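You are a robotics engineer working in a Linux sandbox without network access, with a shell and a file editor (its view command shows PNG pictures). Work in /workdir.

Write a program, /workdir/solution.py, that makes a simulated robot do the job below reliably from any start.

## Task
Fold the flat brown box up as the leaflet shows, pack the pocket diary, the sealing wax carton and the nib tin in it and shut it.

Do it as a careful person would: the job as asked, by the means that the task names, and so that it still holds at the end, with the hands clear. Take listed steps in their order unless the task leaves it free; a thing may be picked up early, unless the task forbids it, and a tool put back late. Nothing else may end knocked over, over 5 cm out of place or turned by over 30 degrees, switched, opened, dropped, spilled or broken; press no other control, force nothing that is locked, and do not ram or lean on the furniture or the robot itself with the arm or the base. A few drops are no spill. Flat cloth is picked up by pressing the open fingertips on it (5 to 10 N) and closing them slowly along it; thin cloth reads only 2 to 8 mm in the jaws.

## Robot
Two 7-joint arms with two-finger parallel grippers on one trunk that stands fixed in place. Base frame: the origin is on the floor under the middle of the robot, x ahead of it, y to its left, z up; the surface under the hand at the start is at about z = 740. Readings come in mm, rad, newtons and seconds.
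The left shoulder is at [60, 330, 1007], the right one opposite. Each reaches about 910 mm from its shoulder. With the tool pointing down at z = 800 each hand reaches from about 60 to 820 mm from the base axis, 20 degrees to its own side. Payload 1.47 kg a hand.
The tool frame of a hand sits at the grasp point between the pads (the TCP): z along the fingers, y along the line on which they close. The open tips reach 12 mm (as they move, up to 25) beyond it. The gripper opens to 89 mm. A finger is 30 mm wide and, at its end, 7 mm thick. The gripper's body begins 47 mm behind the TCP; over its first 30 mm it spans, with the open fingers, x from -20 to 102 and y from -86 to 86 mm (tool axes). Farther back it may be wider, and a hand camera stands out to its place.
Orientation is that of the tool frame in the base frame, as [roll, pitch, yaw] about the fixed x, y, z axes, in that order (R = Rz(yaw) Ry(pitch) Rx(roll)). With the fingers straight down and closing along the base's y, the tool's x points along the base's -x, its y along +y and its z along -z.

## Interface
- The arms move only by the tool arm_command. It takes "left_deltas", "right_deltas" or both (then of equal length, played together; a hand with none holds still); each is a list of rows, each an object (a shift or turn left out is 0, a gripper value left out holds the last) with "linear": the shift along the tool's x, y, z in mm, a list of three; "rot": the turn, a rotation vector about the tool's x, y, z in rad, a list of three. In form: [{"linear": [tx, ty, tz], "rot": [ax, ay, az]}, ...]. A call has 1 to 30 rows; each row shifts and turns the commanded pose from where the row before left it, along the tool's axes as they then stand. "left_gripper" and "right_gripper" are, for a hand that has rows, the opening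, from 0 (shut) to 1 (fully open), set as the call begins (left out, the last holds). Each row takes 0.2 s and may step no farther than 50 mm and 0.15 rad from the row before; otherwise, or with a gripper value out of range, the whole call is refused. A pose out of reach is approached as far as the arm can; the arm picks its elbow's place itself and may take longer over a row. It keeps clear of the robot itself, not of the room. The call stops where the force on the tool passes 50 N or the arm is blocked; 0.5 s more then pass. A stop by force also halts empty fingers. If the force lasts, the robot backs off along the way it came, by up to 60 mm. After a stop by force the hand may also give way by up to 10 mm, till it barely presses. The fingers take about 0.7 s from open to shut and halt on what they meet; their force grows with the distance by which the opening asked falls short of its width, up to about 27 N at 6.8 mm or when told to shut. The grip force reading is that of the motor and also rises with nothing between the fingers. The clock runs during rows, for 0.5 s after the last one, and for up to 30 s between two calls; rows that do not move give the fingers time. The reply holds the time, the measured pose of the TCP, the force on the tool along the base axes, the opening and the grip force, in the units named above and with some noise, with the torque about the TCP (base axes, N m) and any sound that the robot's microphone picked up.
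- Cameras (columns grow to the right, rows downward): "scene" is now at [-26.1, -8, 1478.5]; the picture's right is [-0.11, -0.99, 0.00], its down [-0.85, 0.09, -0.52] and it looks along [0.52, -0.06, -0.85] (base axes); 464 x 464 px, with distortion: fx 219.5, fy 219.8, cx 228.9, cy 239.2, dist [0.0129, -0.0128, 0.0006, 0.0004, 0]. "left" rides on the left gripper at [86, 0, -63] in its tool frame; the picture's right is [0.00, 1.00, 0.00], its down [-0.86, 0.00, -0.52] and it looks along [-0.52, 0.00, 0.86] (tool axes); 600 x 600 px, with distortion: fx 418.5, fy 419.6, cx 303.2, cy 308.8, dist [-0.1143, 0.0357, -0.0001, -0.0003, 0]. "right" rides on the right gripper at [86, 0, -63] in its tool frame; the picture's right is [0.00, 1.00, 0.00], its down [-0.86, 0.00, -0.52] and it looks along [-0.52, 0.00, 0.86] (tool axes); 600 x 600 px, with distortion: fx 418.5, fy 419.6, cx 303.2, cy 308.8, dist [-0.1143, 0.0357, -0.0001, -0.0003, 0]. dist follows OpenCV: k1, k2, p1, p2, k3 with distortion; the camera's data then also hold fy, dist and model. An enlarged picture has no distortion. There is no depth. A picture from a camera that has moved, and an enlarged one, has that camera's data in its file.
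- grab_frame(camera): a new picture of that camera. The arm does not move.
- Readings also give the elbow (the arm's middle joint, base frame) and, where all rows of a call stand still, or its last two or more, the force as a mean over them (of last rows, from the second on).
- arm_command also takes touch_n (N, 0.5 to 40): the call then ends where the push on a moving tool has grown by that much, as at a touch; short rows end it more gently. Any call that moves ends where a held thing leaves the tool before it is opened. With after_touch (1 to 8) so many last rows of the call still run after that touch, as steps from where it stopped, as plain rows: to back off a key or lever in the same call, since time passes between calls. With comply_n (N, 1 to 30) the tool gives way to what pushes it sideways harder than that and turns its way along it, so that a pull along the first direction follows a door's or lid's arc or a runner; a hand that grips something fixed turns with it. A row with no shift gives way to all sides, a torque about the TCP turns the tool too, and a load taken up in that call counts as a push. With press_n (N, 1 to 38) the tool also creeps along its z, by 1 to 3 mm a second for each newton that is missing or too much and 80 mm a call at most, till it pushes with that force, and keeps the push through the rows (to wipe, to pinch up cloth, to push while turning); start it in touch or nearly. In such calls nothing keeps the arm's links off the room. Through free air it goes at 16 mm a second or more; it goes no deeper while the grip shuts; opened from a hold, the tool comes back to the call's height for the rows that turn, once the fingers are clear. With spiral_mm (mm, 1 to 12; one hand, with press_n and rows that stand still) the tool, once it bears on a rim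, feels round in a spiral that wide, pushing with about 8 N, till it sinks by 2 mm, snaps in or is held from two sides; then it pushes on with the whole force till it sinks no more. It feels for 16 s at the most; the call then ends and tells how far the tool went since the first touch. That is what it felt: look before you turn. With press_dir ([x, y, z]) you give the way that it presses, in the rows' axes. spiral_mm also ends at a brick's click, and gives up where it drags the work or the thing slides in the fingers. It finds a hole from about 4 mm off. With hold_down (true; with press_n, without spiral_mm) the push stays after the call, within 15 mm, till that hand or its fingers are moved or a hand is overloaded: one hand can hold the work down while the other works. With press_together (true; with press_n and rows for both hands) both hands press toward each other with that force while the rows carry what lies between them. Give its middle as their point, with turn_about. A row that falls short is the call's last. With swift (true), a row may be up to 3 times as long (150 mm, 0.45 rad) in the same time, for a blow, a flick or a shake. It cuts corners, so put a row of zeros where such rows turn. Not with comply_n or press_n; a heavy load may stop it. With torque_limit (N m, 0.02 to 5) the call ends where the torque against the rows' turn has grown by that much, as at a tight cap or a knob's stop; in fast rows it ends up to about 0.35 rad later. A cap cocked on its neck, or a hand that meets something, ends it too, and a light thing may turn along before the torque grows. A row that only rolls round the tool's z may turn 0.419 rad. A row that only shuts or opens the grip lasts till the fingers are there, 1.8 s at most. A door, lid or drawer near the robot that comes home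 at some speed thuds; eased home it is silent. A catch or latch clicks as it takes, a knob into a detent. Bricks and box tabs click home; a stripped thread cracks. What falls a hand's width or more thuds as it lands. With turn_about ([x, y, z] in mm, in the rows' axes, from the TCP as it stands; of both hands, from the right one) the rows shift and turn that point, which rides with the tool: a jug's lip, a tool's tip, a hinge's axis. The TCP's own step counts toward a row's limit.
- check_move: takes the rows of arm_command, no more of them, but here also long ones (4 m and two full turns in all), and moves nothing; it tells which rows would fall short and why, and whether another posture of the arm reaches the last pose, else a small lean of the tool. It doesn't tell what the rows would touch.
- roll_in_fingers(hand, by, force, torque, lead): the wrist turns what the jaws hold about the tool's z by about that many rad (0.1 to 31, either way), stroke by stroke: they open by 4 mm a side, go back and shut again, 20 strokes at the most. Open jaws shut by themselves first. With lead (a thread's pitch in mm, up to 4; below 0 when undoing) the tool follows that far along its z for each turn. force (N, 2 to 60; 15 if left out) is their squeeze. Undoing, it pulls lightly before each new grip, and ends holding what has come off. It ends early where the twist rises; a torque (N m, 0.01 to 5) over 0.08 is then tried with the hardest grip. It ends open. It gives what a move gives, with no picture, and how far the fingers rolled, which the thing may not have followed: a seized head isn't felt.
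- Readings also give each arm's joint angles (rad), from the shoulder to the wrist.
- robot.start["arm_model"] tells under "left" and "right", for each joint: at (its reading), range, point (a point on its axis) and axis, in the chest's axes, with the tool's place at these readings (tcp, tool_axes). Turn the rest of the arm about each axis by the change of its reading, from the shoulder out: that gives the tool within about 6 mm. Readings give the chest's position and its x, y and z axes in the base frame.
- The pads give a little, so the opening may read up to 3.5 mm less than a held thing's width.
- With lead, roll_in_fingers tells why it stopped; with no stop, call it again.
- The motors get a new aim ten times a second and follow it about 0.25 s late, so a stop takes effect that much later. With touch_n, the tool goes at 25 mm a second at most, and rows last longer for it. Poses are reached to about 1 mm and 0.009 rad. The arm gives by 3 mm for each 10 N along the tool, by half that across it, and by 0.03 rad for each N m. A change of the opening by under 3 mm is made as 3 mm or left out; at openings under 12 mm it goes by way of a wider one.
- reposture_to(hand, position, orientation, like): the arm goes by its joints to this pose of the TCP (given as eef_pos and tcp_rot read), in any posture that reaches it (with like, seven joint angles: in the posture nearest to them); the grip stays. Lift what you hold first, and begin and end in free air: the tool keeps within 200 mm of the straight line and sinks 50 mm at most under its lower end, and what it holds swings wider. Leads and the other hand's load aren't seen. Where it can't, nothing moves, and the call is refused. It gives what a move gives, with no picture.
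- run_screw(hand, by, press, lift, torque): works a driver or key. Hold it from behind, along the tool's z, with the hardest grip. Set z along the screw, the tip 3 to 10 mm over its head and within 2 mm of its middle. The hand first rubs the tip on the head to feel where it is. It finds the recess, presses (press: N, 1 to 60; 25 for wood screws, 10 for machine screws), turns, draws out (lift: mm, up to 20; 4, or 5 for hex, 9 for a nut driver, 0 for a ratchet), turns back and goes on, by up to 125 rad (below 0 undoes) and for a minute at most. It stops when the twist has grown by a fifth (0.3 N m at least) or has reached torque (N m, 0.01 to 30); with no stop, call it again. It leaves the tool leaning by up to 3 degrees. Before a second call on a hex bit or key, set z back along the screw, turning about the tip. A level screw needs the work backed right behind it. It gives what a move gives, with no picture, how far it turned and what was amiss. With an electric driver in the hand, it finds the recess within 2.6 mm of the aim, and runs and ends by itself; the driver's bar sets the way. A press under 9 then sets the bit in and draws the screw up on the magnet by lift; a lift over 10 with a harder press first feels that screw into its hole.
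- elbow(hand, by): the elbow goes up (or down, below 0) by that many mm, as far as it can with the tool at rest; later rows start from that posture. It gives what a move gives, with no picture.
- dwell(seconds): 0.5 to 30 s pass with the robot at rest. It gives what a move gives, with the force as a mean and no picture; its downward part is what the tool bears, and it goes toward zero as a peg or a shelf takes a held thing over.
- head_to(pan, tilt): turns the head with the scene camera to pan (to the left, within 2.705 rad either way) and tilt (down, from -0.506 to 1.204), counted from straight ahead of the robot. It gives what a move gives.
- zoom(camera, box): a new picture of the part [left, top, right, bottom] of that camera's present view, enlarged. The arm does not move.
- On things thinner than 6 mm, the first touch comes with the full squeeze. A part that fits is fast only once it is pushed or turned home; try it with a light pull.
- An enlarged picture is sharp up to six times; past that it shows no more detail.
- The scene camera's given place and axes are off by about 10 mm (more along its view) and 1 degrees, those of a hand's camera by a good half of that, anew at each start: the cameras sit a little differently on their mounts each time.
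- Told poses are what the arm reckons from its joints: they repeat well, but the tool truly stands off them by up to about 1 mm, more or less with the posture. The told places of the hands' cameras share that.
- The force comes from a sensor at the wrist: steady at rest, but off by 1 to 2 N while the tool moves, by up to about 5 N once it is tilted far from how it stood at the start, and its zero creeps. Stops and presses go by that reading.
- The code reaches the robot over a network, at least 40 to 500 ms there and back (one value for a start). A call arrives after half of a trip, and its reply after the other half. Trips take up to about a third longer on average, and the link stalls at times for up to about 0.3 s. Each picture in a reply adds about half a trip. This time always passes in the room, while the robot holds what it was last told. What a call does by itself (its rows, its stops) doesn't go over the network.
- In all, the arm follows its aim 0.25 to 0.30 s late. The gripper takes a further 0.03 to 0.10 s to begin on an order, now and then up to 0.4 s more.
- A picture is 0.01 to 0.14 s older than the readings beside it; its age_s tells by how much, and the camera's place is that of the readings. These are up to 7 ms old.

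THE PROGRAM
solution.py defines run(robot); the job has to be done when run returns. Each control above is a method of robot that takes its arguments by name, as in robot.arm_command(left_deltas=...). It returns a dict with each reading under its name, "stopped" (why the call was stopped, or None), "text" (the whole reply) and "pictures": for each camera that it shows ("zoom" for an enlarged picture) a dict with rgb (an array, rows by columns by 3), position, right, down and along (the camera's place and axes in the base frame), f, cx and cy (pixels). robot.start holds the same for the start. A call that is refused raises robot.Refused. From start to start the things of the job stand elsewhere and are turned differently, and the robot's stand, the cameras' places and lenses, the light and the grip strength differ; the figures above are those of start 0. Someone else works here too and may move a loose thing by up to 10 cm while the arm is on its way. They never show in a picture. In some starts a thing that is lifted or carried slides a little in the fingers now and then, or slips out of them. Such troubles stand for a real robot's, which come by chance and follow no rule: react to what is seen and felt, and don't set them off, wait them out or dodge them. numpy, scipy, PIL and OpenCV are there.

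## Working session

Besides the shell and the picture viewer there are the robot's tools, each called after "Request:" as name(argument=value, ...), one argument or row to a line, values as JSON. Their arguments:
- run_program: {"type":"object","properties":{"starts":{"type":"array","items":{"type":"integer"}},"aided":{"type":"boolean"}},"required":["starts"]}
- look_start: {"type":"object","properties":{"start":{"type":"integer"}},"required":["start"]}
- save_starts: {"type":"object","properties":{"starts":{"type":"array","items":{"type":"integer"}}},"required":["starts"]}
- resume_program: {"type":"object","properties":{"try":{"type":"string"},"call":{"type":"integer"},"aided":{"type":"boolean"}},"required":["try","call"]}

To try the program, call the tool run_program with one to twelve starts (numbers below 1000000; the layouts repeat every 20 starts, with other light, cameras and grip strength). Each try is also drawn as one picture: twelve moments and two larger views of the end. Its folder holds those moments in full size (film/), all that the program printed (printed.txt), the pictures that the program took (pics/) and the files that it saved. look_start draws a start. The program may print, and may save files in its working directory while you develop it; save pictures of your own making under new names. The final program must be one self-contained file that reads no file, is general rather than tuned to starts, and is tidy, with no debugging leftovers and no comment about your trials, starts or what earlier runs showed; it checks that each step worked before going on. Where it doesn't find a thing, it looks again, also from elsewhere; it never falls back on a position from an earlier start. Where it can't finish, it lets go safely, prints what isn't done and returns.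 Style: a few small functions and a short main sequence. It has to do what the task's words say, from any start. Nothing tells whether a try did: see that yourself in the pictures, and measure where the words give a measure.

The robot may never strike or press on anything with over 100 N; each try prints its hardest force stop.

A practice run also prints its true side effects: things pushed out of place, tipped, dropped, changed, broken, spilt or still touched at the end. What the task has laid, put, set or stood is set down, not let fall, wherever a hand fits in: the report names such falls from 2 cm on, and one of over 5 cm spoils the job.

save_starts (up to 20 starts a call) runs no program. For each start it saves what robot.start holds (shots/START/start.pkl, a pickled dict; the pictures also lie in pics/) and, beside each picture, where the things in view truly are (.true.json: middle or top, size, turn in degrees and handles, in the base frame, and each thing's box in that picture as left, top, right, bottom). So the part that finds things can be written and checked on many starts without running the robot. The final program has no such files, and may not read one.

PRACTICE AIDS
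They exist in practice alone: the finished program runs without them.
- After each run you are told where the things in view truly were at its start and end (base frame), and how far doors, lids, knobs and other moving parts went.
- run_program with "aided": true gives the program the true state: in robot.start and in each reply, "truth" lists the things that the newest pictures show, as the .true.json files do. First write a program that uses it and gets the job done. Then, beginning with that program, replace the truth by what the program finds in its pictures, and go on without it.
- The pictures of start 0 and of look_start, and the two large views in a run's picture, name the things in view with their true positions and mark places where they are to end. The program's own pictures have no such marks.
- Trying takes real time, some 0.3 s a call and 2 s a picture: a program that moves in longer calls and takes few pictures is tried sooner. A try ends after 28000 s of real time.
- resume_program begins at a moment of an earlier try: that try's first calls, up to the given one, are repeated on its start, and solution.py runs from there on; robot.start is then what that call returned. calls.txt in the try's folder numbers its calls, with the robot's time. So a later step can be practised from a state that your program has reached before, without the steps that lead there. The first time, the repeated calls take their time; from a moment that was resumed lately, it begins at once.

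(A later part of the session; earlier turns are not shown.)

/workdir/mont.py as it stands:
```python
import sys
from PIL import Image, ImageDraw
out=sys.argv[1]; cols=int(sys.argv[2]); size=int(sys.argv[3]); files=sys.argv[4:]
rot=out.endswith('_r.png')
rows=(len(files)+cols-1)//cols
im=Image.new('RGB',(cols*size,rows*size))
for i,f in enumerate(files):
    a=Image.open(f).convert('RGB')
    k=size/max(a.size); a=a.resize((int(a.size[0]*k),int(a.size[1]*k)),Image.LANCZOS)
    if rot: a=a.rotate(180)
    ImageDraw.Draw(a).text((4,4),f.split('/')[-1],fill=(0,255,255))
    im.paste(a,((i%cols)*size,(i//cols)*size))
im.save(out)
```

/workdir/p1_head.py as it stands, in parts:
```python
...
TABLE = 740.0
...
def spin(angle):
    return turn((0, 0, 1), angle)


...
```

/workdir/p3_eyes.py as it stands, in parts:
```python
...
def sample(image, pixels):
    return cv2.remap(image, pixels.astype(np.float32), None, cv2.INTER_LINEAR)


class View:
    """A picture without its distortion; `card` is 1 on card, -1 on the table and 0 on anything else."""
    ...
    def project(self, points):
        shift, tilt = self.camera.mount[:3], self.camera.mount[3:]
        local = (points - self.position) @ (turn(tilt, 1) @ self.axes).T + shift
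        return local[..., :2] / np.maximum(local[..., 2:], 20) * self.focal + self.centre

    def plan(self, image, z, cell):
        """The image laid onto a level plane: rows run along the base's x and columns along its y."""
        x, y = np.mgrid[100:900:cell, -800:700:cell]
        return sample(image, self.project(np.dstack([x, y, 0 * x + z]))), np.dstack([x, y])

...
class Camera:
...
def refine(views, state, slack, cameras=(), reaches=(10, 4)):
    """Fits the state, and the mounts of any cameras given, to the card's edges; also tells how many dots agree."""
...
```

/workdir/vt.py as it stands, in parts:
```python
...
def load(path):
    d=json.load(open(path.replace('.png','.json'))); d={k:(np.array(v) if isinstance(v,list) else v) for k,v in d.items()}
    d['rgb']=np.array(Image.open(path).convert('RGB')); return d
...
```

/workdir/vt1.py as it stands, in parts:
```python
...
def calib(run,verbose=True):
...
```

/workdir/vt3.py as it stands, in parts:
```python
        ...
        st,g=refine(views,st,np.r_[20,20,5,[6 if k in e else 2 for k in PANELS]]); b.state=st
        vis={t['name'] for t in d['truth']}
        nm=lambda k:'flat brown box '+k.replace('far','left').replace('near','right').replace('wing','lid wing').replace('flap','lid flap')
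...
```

```bash
cd /workdir && sed -i "s/vis={t\['name'\] for t in d\['truth'\]}/vis=set(d['truth'])/" vt3.py && python3 vt3.py 040_start0 040_start2 040_start6 2>&1 | cut -c1-200
```

```text
040_start0 err [1.1 1.2] -0.18 1258 rms 0.5 mean 0.04 [ 5.1 -5.8 -0.6  0.2  0.3 -0.7] [ 7.1  2.1 -0.4  0.7  0.4  0. ] [-0.2  4.1  0.1  0.2 -0.5  0.4] 0.1 0.8
03 slide          [0.7 1.9] -0.3 820 0.99 0.3s
04 0:crease_side  [0.6 2.6] -0.2 814 0.97 Sn=15 0.3s
05 1:crease_side  [0.9 2.7] -0.0 778 0.98 Sf=14/16 0.3s
06 2:fold_side    [1.2 2.4] -0.3 758 0.97 Sn=78 0.3s
07 3:fold_side    [1.1 1.7] 0.1 812 0.96 Sf=82/80 0.3s
08 4:fold_ears    [1.7 1.9] -0.3 839 0.97 Efn=78 Eff=80/80 0.3s
09 5:fold_ears    [1.  2.5] -0.3 839 0.97 Ebn=79 Ebf=78/78 0.3s
10 6:crease_front [1.9 2.9] 0.1 806 0.96 F=18/18 0.3s
11 7:roll_front:i [1.  2.5] -0.3 461 0.89 Sf=86/89 0.3s
12 7:roll_front   [1.4 2.6] -0.0 943 0.91 F=86/89 T=86/90 I=91/89 Sn=89 Sf=91/90 Efn=90 Eff=90/90 0.5s
13 8:crease_back  [1.4 2.8] 0.0 923 0.88 F=86/89 T=86/80 I=91/99 B=17/19 0.3s
14 9:raise_back   [0.9 2.8] -0.1 899 0.84 F=86/89 T=86/80 B=33/33 L=4/5 Fl=4/-0 Ebf=78/82 0.3s
15 10:crease_lid  [0.6 2.6] -0.2 913 0.87 F=86/89 T=85/80 I=91/99 Fl=56/60 Wn=40 Wf=41/42 0.4s
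16 11:fold_wings  [1.  2.4] -0.0 970 0.90 F=86/89 T=85/80 I=91/99 B=25 Fl=55/60 Wn=94 Wf=94/94 0.4s
17 12:pack        [1.1 2.5] -0.1 971 0.90 F=86/89 T=85/80 I=91/99 Fl=55/60 0.3s
18 13:pack        [1.3 2.3] -0.1 982 0.90 F=86/89 T=85/80 I=91/99 Fl=55/60 0.3s
19 14:pack        [1.2 2.4] -0.1 980 0.88 F=86/89 T=84/80 I=91/99 Fl=55/60 0.2s
20 15:shut_lid:in [-0.5  3.4] 0.3 316 0.79 F=84/89 T=84/80 I=91/99 B=88/91 L=74/72 Fl=54/60 Ebn=90/90 Ebf=90/90 0.5s
21 15:shut_lid    [0.7 3.1] -0.1 837 0.87 T=84/80 I=91/99 B=87/90 L=105/91 Fl=87/89 Ebn=90 Ebf=90/90 0.4s
040_start2 err [-0.8 -1.2] 0.68 1077 rms 0.6 mean 0.09 [-5.2 -9.3 -2.7 -0.1 -0.9  0.1] [-2.   1.   0.7  0.  -0.4  0.4] [ 4.5 -4.8  3.7  0.2  0.   0.3] 0.2 0.7
03 slide          [-1.8 -1.7] 0.8 714 0.87 0.4s
04 slide          [-1.  -1.3] 0.6 751 0.88 0.3s
05 0:crease_side  [-2.1 -1.1] 0.8 670 0.85 Sn=15 0.3s
06 1:crease_side  [-1.8 -0.9] 0.6 638 0.85 Sf=15/16 Efn=3/0 0.3s
07 2:fold_side    [-2.4 -1.6] 0.4 636 0.85 Sn=84/83 0.3s
08 3:fold_side    [-0.7 -0.9] 0.2 726 0.80 Sf=86/85 Eff=-1/-7 Ebf=-1/-7 0.3s
09 4:fold_ears    [-1.2 -1.7] 0.4 684 0.84 Efn=72/82 Eff=75/78 Ebf=-2/-7 0.3s
10 5:fold_ears    [-1.8 -1.4] 0.5 723 0.85 Efn=72/82 Ebn=82/81 Ebf=82/80 0.3s
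11 6:crease_front [-1.8 -1.1] 0.6 706 0.83 F=17/19 Efn=72/82 0.3s
12 7:roll_front:i [-2.  -0.8] 0.7 422 0.87 Sn=85/81 Efn=72/82 0.3s
13 7:roll_front   [-0.9  0.6] 0.6 919 0.77 F=86/89 T=85/90 I=91/89 Sn=89/89 Sf=91/90 Efn=90/90 Eff=90/90 0.5s
14 8:crease_back  [-1.1  0.5] 0.5 888 0.74 I=91/95 B=13/16 0.3s
15 9:raise_back   [-0.9  0.6] 0.6 890 0.70 I=91/95 B=32/35 L=4/1 0.3s
16 10:crease_lid  [-1.5  0.5] 0.5 874 0.75 I=91/95 Fl=54/60 Wn=42/42 Wf=40/41 0.4s
17 11:fold_wings  [-1.7  0.7] 0.6 895 0.79 I=91/95 B=24/27 L=4/0 Fl=53/60 Wn=94/95 Wf=93/92 0.4s
18 12:pack        [-1.6  0.8] 0.6 899 0.79 I=91/95 B=24/27 L=4/0 Fl=53/60 0.3s
19 13:pack        [-1.5  1.6] 0.6 883 0.80 I=91/95 B=24/27 L=4/0 Fl=53/60 0.2s
20 14:pack        [-1.4  1.7] 0.6 879 0.80 I=91/95 B=24/27 L=4/0 Fl=52/60 0.3s
21 15:shut_lid:in [-2.2  0.2] 0.5 354 0.76 I=91/95 B=89/90 L=73/72 Fl=54/62 Ebn=90/90 Ebf=82/90 0.4s
22 15:shut_lid    [-1.1  1.4] 0.6 806 0.79 I=91/95 B=83/87 L=108/93 Fl=62/86 Ebn=80/89 Ebf=90/89 0.4s
040_start6 err [-1.5  0.6] -0.21 1299 rms 0.46 mean 0.05 [-3.5 -4.   7.3 -0.5 -0.1  0. ] [-6.   2.3  7.4 -0.2 -0.2 -0.8] [ 0.7  2.7 -8.1  0.1  0.   0.1] 0.1 0.7
03 slide          [-1.4  1.1] 0.2 823 0.98 0.3s
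04 0:crease_side  [-0.9  0.4] -0.1 804 0.96 Sn=16 0.3s
05 1:crease_side  [-1.4  1.3] 0.0 791 0.95 Sf=14/16 0.3s
06 2:fold_side    [-0.7  0.8] 0.2 782 0.94 Sn=79 0.3s
07 3:fold_side    [-0.8  0.3] 0.2 903 0.83 Sf=68/80 0.3s
08 4:fold_ears    [-0.8  0.8] 0.0 902 0.85 Sf=68/78 Efn=73/78 Eff=82/79 0.3s
09 5:fold_ears    [-0.7  0.4] 0.1 907 0.89 Sf=68/78 Efn=73/78 Ebn=79/83 Ebf=86/79 0.3s
10 6:crease_front [-1.4  1.3] 0.0 795 0.93 F=0/-0 Efn=73/78 Ebn=79/82 Ebf=85/78 0.3s
11 7:roll_front:i [-10.6   0.8] 1.9 346 0.68 Sf=74/90 Efn=73/78 Ebn=79/82 Ebf=84/78 0.3s
12 7:roll_front:i [-3.6  4. ] 0.0 208 0.81 Sf=84/90 Efn=73/78 Ebn=79/82 Ebf=84/78 0.3s
```

```bash
cd /workdir && cat > vt4.py <<'E'
from vt1 import *
for run in sys.argv[1:]:
    b,views,L=calib(run)
    for v in views:
        st,g=refine([v],b.state,np.r_[50,50,10,np.full(14,0.01)],reaches=(4,4)); print('   ',(st-b.state)[:3].round(2).tolist(),len(g),np.sqrt(np.mean((np.sinh(g*3)*.7)**2)).round(2),end='')
    print()
    for f in sorted(glob.glob(f'runs/{run}/look*.pkl'))[3:5]:
        d=pickle.load(open(f,'rb'))
        if d['tag']!='slide': continue
        for k,c in b.cameras.items():
            v=View(d['pics'][k],c); s0=np.r_[d['place'][:2],d['yaw'],np.zeros(14)]
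            st,g=refine([v],s0,np.r_[50,50,10,np.full(14,0.01)],reaches=(8,4)); print('   ',k,(st-s0)[:3].round(2).tolist(),len(g),np.sqrt(np.mean((np.sinh(g*3)*.7)**2)).round(2),end='')
        print()
E
python3 vt4.py 040_start0 040_start2 040_start6 040_start13 039_start12 | cut -c1-220; python3 mont.py pics/a.png 1 1500 /tmp/v_040_start2_22.png; python3 - <<'E'
from PIL import Image
import numpy as np
Image.fromarray(np.vstack([np.array(Image.open(f'/tmp/v_{k}.png')) for k in ('040_start6_07','040_start2_17','040_start6_11')])).save('/workdir/pics/a.png')
E
```

```text
040_start0 err [1.1 1.2] -0.18 1258 rms 0.5 mean 0.04 [ 5.1 -5.8 -0.6  0.2  0.3 -0.7] [ 7.1  2.1 -0.4  0.7  0.4  0. ] [-0.2  4.1  0.1  0.2 -0.5  0.4] 0.1 0.7
    [0.0, -0.01, 0.01] 298 0.43    [-0.17, 0.03, 0.08] 319 0.6    [-0.05, 0.0, -0.04] 161 0.47    [0.12, 0.17, -0.07] 228 0.39    [0.04, -0.1, -0.02] 251 0.47
    scene [0.7, 1.73, -0.35] 326 0.63    right [0.6, 1.73, -0.31] 321 0.59    left [0.77, 1.98, -0.42] 170 0.45
040_start2 err [-0.8 -1.2] 0.68 1077 rms 0.6 mean 0.09 [-5.2 -9.3 -2.7 -0.1 -0.9  0.1] [-2.   1.   0.7  0.  -0.4  0.4] [ 4.5 -4.8  3.7  0.2  0.   0.3] 0.1 0.7
    [0.0, -0.0, -0.0] 316 0.36    [0.07, -0.03, 0.05] 236 0.54    [-0.02, -0.02, -0.05] 78 0.66    [-0.99, -1.36, -0.07] 215 0.44    [0.36, 0.55, -0.05] 223 0.55
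    scene [-2.23, -2.07, 0.84] 328 0.32    right [-1.87, -1.85, 0.85] 264 0.61    left [0.94, -1.63, 0.68] 108 0.87
    scene [-1.37, -1.5, 0.65] 336 0.35    right [-1.05, -1.37, 0.63] 291 0.67    left [2.58, -1.07, 0.46] 107 0.86
040_start6 err [-1.5  0.6] -0.21 1299 rms 0.46 mean 0.05 [-3.5 -4.   7.3 -0.5 -0.1  0. ] [-6.   2.3  7.4 -0.2 -0.2 -0.8] [ 0.7  2.7 -8.1  0.1  0.   0.1] 0.1 0.7
    [0.0, 0.01, -0.0] 342 0.3    [-0.14, 0.05, 0.06] 249 0.57    [-0.01, -0.01, 0.0] 206 0.45    [0.05, 0.11, -0.04] 237 0.38    [-0.02, -0.12, 0.0] 266 0.53
    scene [-1.39, 0.73, 0.18] 337 0.46    right [-1.36, 1.26, 0.19] 312 0.85    left [-1.86, 0.9, 0.11] 173 0.41
040_start13 err [ 1.  -1.3] -0.01 1236 rms 0.57 mean 0.03 [ 5.8 -8.4 14.3 -1.   0.5 -0.8] [-0.7  1.4  0.1  0.2  0.3  0.6] [ 6.   4.  11.1  0.1  0.2 -0.1] 0.1 0.7
    [0.02, -0.01, -0.0] 287 0.36    [-0.09, -0.12, 0.11] 315 0.74    [-0.02, -0.07, 0.02] 147 0.5    [0.08, -0.06, -0.1] 229 0.49    [0.05, 0.09, -0.02] 259 0.52
    scene [0.55, -1.46, 0.38] 289 0.34    right [0.56, -1.11, 0.4] 312 0.77    left [0.51, -1.74, 0.37] 148 0.49
    scene [1.08, -0.56, 0.47] 294 0.44    right [0.84, -0.44, 0.51] 304 0.72    left [0.36, -0.9, 0.43] 149 0.5
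039_start12 err [-0.3 -1.5] 0.13 1238 rms 0.5 mean 0.09 [ 0.9 -2.3 -5.8  0.8  0.9  0.4] [ 4.2 -1.2  2.2  0.5 -0.   0.7] [-0.3 -0.6 -2.3  0.1 -0.2  0.3] 0.1 0.7
    [0.0, 0.0, -0.01] 338 0.28    [0.09, 0.08, 0.03] 241 0.65    [-0.02, 0.0, -0.02] 173 0.36    [0.34, -0.96, -0.03] 230 0.38    [-0.36, 0.27, 0.04] 256 0.52
    scene [-0.63, -1.67, -0.08] 341 0.26    right [-0.84, -1.97, -0.04] 318 0.64    left [-0.27, -1.58, -0.07] 164 0.47
    scene [-0.19, -1.77, 0.11] 340 0.29    right [-0.35, -1.05, 0.21] 321 0.64    left [0.19, -1.61, 0.13] 163 0.5
```

View /workdir/pics/a.png

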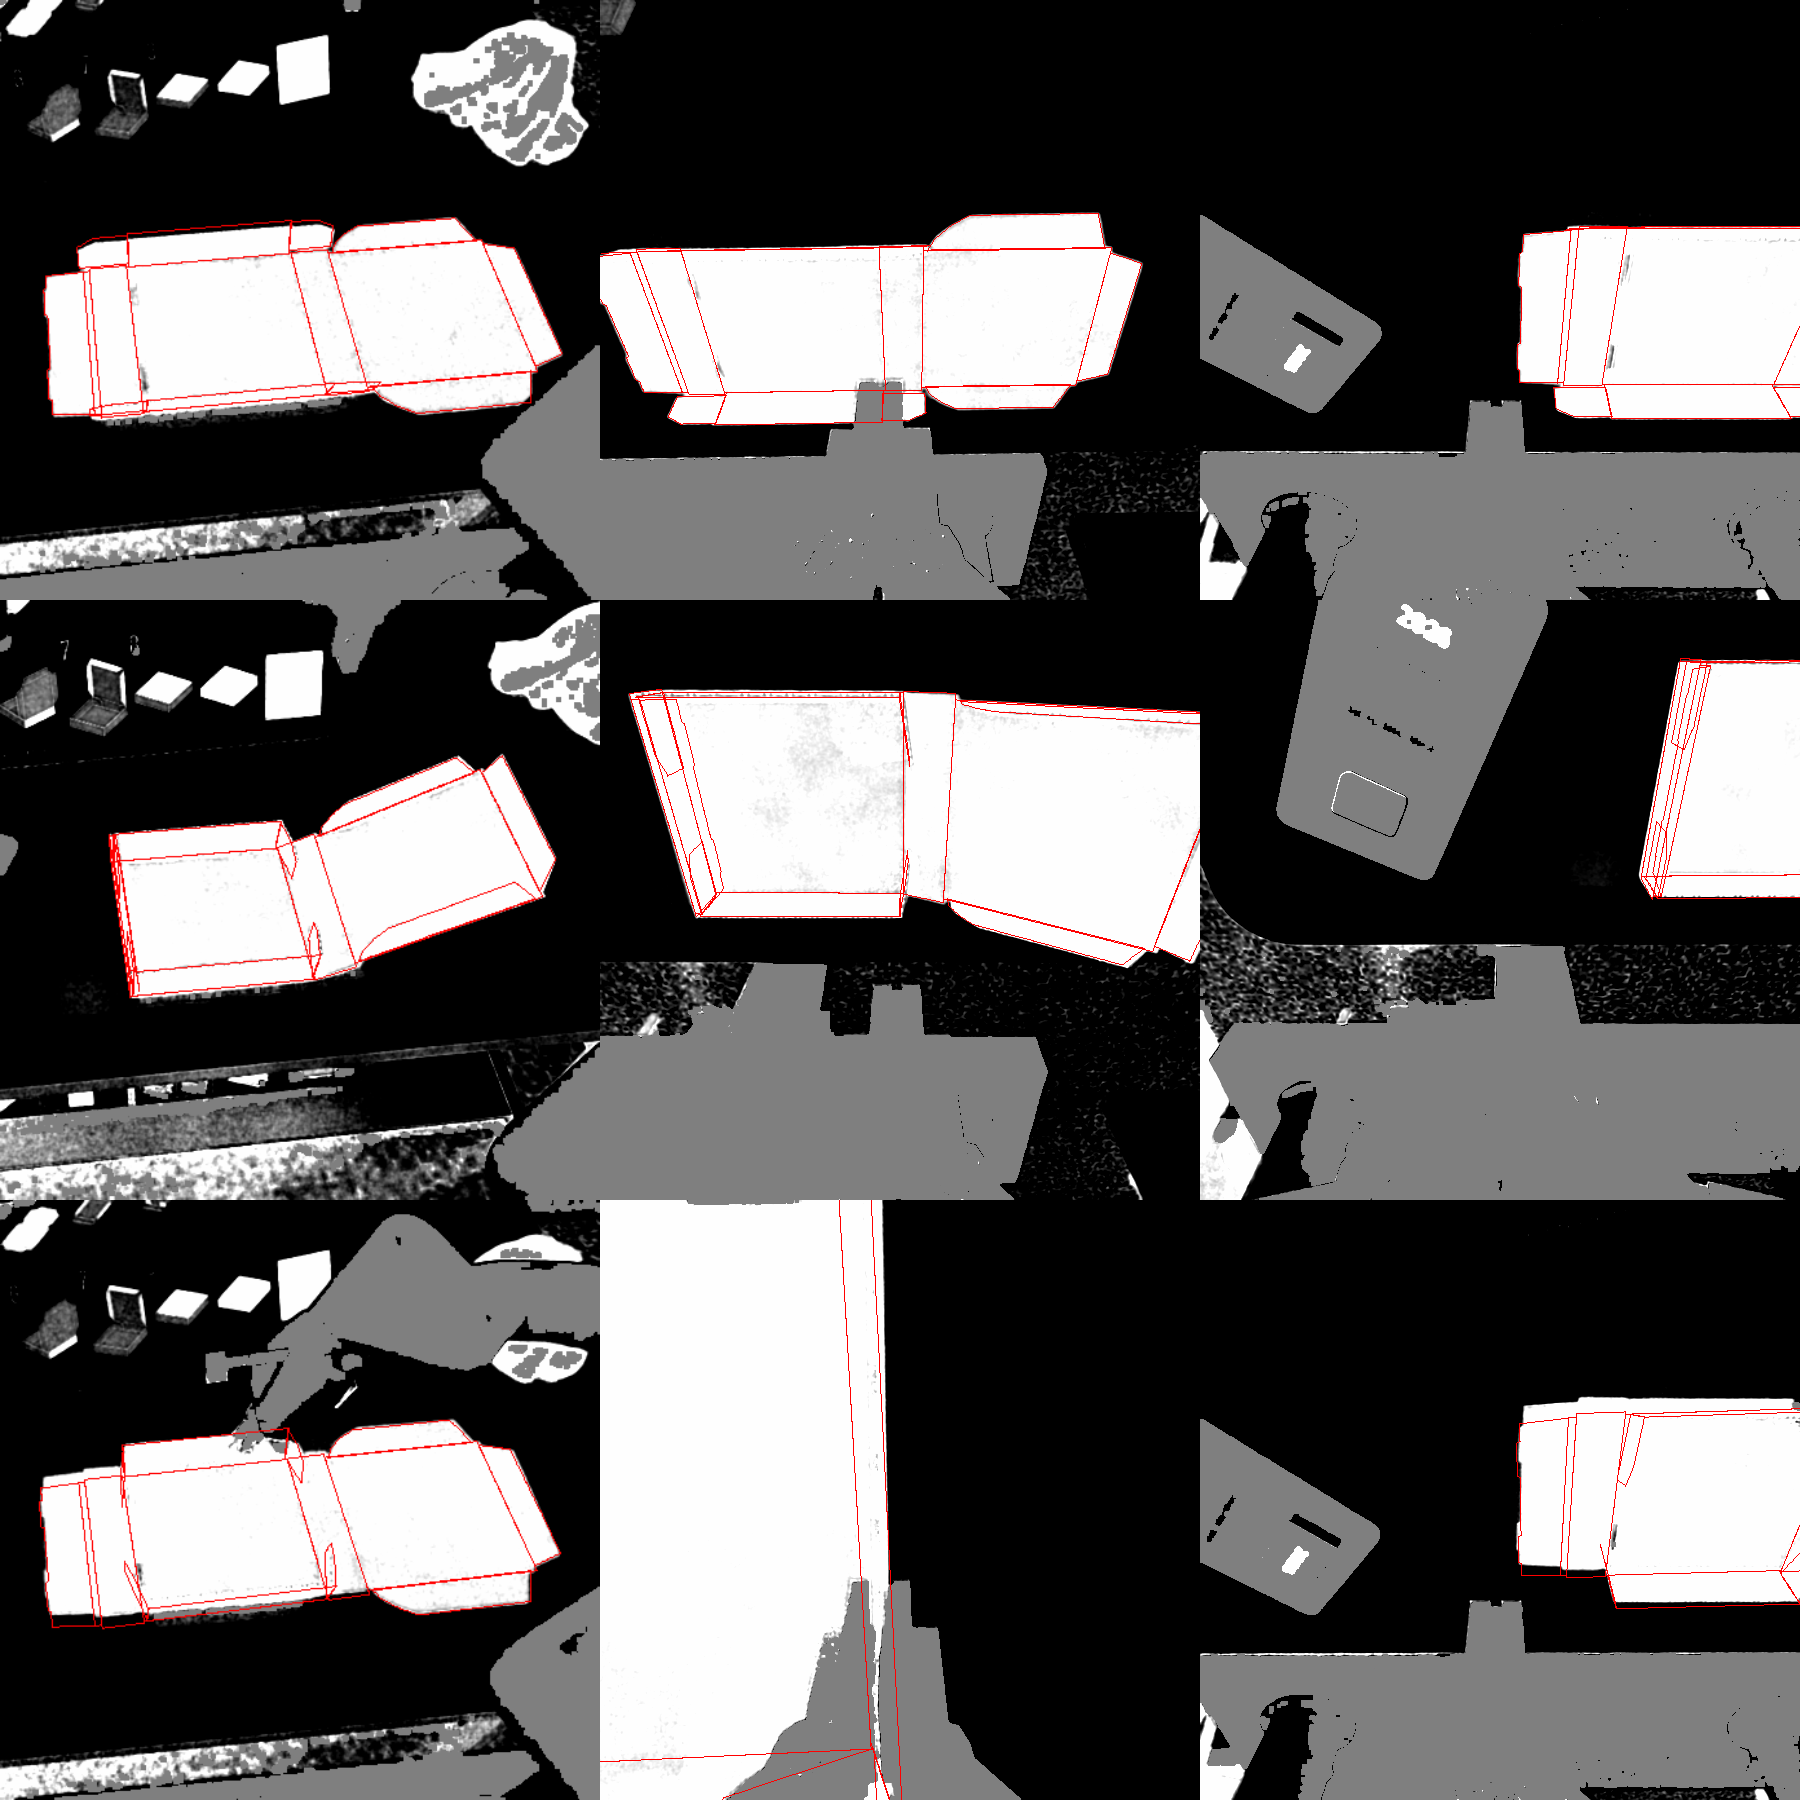

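```bash
cd /workdir && cat > vt5.py <<'E'
from vt1 import *
import json
# colours of things over all 20 layouts
import collections
acc=collections.defaultdict(list)
for s in range(20):
    st=pickle.load(open(f'shots/{s}/start.pkl','rb'))
    for cam in ('scene','left'):
        T=json.load(open(glob.glob(f'shots/{s}/pics/*{cam}.true.json')[0])); T=T if isinstance(T,list) else T['things']
        c=Camera(1); v=View(st['pictures'][cam],c); acc['table '+cam].append([*c.table_hue,0])
        if cam=='scene': continue
        br=np.percentile(v.light,85)
        for t in T:
            if t['name'] in('pocket diary','sealing wax carton','nib tin','order tray','green cloth'):
                p=np.array(t['centre']); sz=t.get('size',[60,60,17])
                X,Y=np.mgrid[-.4:.4:12j,-.4:.4:12j]; P=np.dstack([X*sz[0],Y*sz[1],0*X+sz[2]/2])@spin(t.get('yaw',0)).T+p
                uv=v.project(P)
                if uv.min()<5 or uv.max()>590: continue
                acc[t['name']].append([*np.median(sample(v.hue,uv).reshape(-1,2),0),np.median(sample(v.light,uv))/br])
np.set_printoptions(precision=2)
for k,a in acc.items(): print(k,len(a),np.percentile(a,0,axis=0),np.median(a,0),np.percentile(a,100,axis=0))
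ims=[]
for run in ('040_start0','040_start2','040_start6','040_start13','039_start12'):
    d=pickle.load(open(f'runs/{run}/scene.pkl','rb')); v=View(d['pic'],Camera(1))
    l,g=v.plan(v.light,TABLE,4); h,_=v.plan(v.hue,TABLE,4); br=np.percentile(l,85); print(v.camera.table_hue,br)
    a=cv2.applyColorMap(np.uint8(np.clip(l/br*230,0,255)),cv2.COLORMAP_TURBO)[::-1,::-1,::-1]; b_=cv2.applyColorMap(np.uint8(np.clip(h.sum(2)*150+100,0,255)),cv2.COLORMAP_TURBO)[::-1,::-1,::-1]
    ims.append(np.hstack([v.plan(d['pic']['rgb'],TABLE,4)[0][::-1,::-1],a,b_]))
Image.fromarray(cv2.resize(np.vstack(ims),None,fx=1.3,fy=1.3)).save('pics/a.png')
E
python3 vt5.py
```

```text
table scene 20 [0.04 0.1  0.  ] [0.08 0.16 0.  ] [0.19 0.26 0.  ]
table left 20 [0.02 0.12 0.  ] [0.1  0.22 0.  ] [0.15 0.25 0.  ]
pocket diary 17 [ 0.52 -0.2   0.2 ] [ 0.64 -0.19  0.33] [ 0.75 -0.06  0.37]
sealing wax carton 19 [-0.3  -0.17  0.44] [-0.09 -0.06  0.67] [-0.02  0.02  1.16]
nib tin 19 [0.04 0.18 0.68] [0.11 0.53 0.9 ] [0.15 0.98 1.  ]
green cloth 7 [-0.51  0.24  0.56] [-0.49  0.26  0.57] [-0.46  0.27  0.6 ]
order tray 12 [-0.21 -0.19  0.5 ] [-0.17 -0.18  0.53] [-0.08 -0.06  0.56]
[0.09 0.11] 197.46437
[0.09 0.11] 190.59518
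[0.07 0.14] 206.90591
[0.11 0.17] 226.21349
[0.07 0.14] 209.55241
```

View /workdir/pics/a.png

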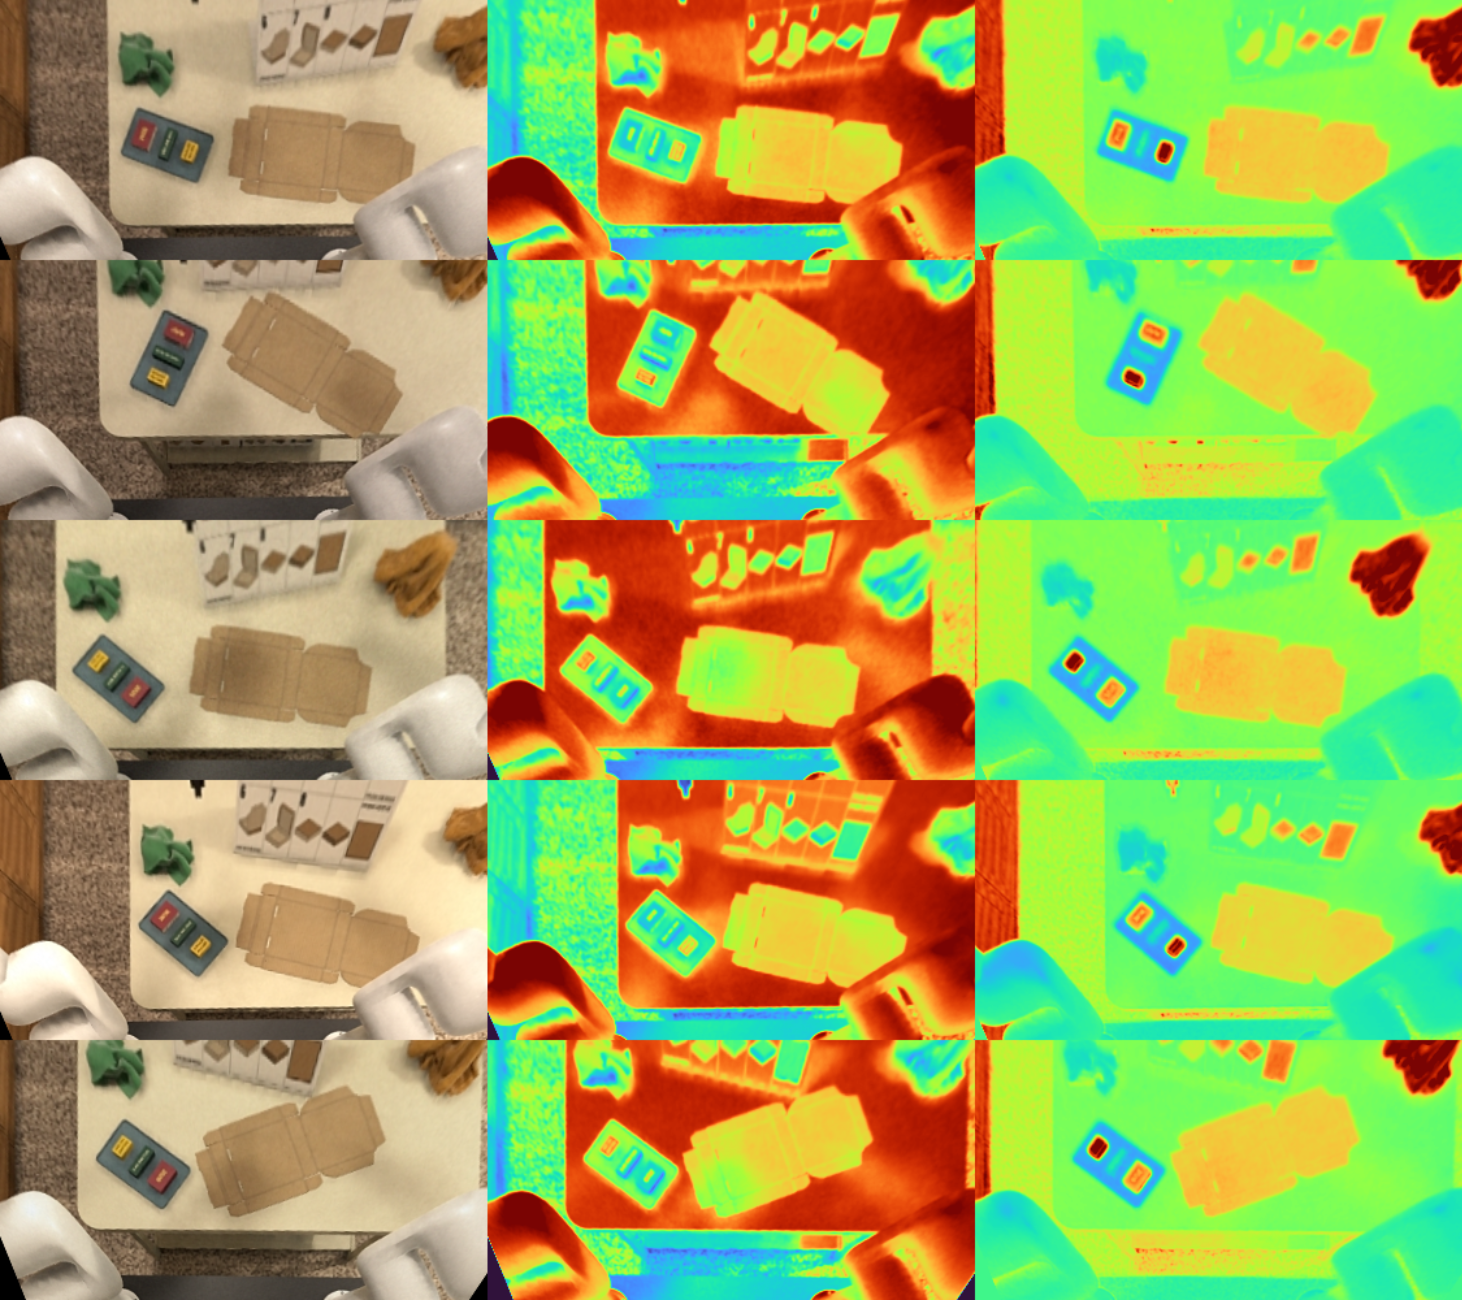

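```bash
cd /workdir && cat > vt6.py <<'E'
from vt1 import *
import json,collections
ims=[];acc=collections.defaultdict(list)
for s in range(20):
    st=pickle.load(open(f'shots/{s}/start.pkl','rb')); cam='left'
    T=json.load(open(glob.glob(f'shots/{s}/pics/*{cam}.true.json')[0])); T=T if isinstance(T,list) else T['things']
    c=Camera(1); v=View(st['pictures'][cam],c); br=np.percentile(v.light,85)
    for t in T:
        if t['name'] in('pocket diary','sealing wax carton','nib tin'):
            p=np.array(t['centre']); sz=t['size']
            X,Y=np.mgrid[-.42:.42:30j,-.42:.42:20j]; P=np.dstack([X*sz[0],Y*sz[1],0*X+sz[2]/2])@spin(t.get('yaw',0)).T+p
            uv=v.project(P)
            if uv.min()<5 or uv.max()>590: continue
            h=sample(v.hue,uv).reshape(-1,2); l=sample(v.light,uv).ravel()/br
            k=l<np.percentile(l,35) if t['name']!='nib tin' else l>np.percentile(l,60)
            acc[t['name']].append([*np.median(h[k],0),np.median(l[k])])
np.set_printoptions(precision=2)
for k,a in acc.items(): print(k,len(a),np.percentile(a,10,axis=0),np.median(a,0),np.percentile(a,90,axis=0))
for run in ('040_start0','040_start2','040_start6','040_start13'):
    d=pickle.load(open(f'runs/{run}/look03.pkl','rb')); v=View(d['pics']['left'],Camera(1)); p=d['truth']['sealing wax carton']['centre']
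    X,Y=np.mgrid[150:-150:-1,150:-150:-1]; uv=v.project(np.dstack([X+p[0],Y+p[1],0*X+752])); h=sample(v.hue,uv); l=sample(v.light,uv)
    cm=lambda a:cv2.applyColorMap(np.uint8(np.clip(a,0,255)),cv2.COLORMAP_TURBO)[...,::-1]
    ims.append(np.hstack([sample(cv2.undistort(d['pics']['left']['rgb'],np.array([[418.5,0,303.2],[0,419.6,308.8],[0,0,1]]),d['pics']['left']['dist']),uv),cm(h[...,0]*128+128),cm(h[...,1]*128+128),cm(l)]))
Image.fromarray(np.vstack(ims)).save('pics/a.png')
E
python3 vt6.py
```

```text
pocket diary 17 [ 0.61 -0.2   0.24] [ 0.69 -0.19  0.32] [ 0.75 -0.13  0.35]
sealing wax carton 19 [-0.34 -0.11  0.39] [-0.16 -0.04  0.51] [-0.08  0.05  0.67]
nib tin 19 [0.03 0.18 0.87] [0.11 0.6  0.94] [0.15 0.97 1.05]
```

View /workdir/pics/a.png

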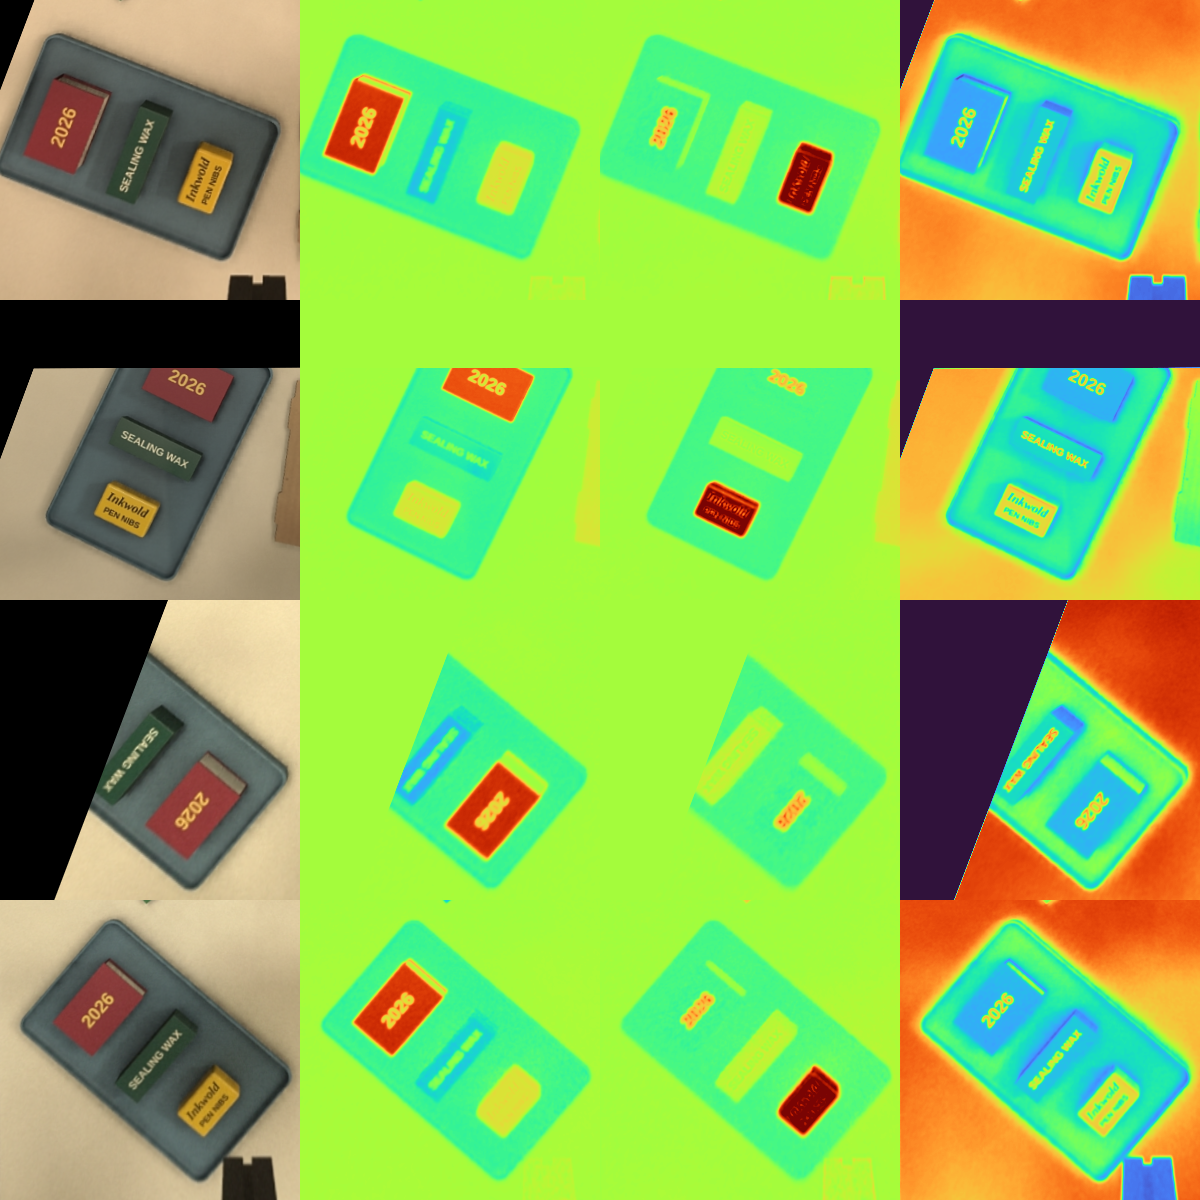

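```bash
cd /workdir && cat > vt6.py <<'E'
from vt1 import *
import json,collections
ims=[]
cm=lambda a:cv2.applyColorMap(np.uint8(np.clip(a,0,255)),cv2.COLORMAP_TURBO)[...,::-1]
for s in range(20):
    st=pickle.load(open(f'shots/{s}/start.pkl','rb')); cam='left'
    T=json.load(open(glob.glob(f'shots/{s}/pics/*scene.true.json')[0])); T=T if isinstance(T,list) else T['things']
    T+=(lambda T:T if isinstance(T,list) else T['things'])(json.load(open(glob.glob(f'shots/{s}/pics/*left.true.json')[0])))
    P=st['pictures'][cam]; v=View(P,Camera(1)); t=[t for t in T if t['name']=='sealing wax carton'][0]
    X,Y=np.mgrid[60:-60:-.8,110:-110:-.8]; uv=v.project(np.dstack([X,Y,0*X])@spin(t['yaw']).T+t['centre']); h=sample(v.hue,uv)
    ims.append(np.hstack([sample(cv2.undistort(P['rgb'],np.array([[P['f'],0,P['cx']],[0,P['fy'],P['cy']],[0,0,1]]),np.array(P['dist'])),uv),cm((h[...,1]-h[...,0])*300+100)]))
Image.fromarray(np.vstack([np.hstack(ims[i:i+3]+[ims[0]*0]*(3-len(ims[i:i+3]))) for i in range(0,20,3)])).save('pics/a.png')
E
python3 vt6.py
```

```text
(no output)
```

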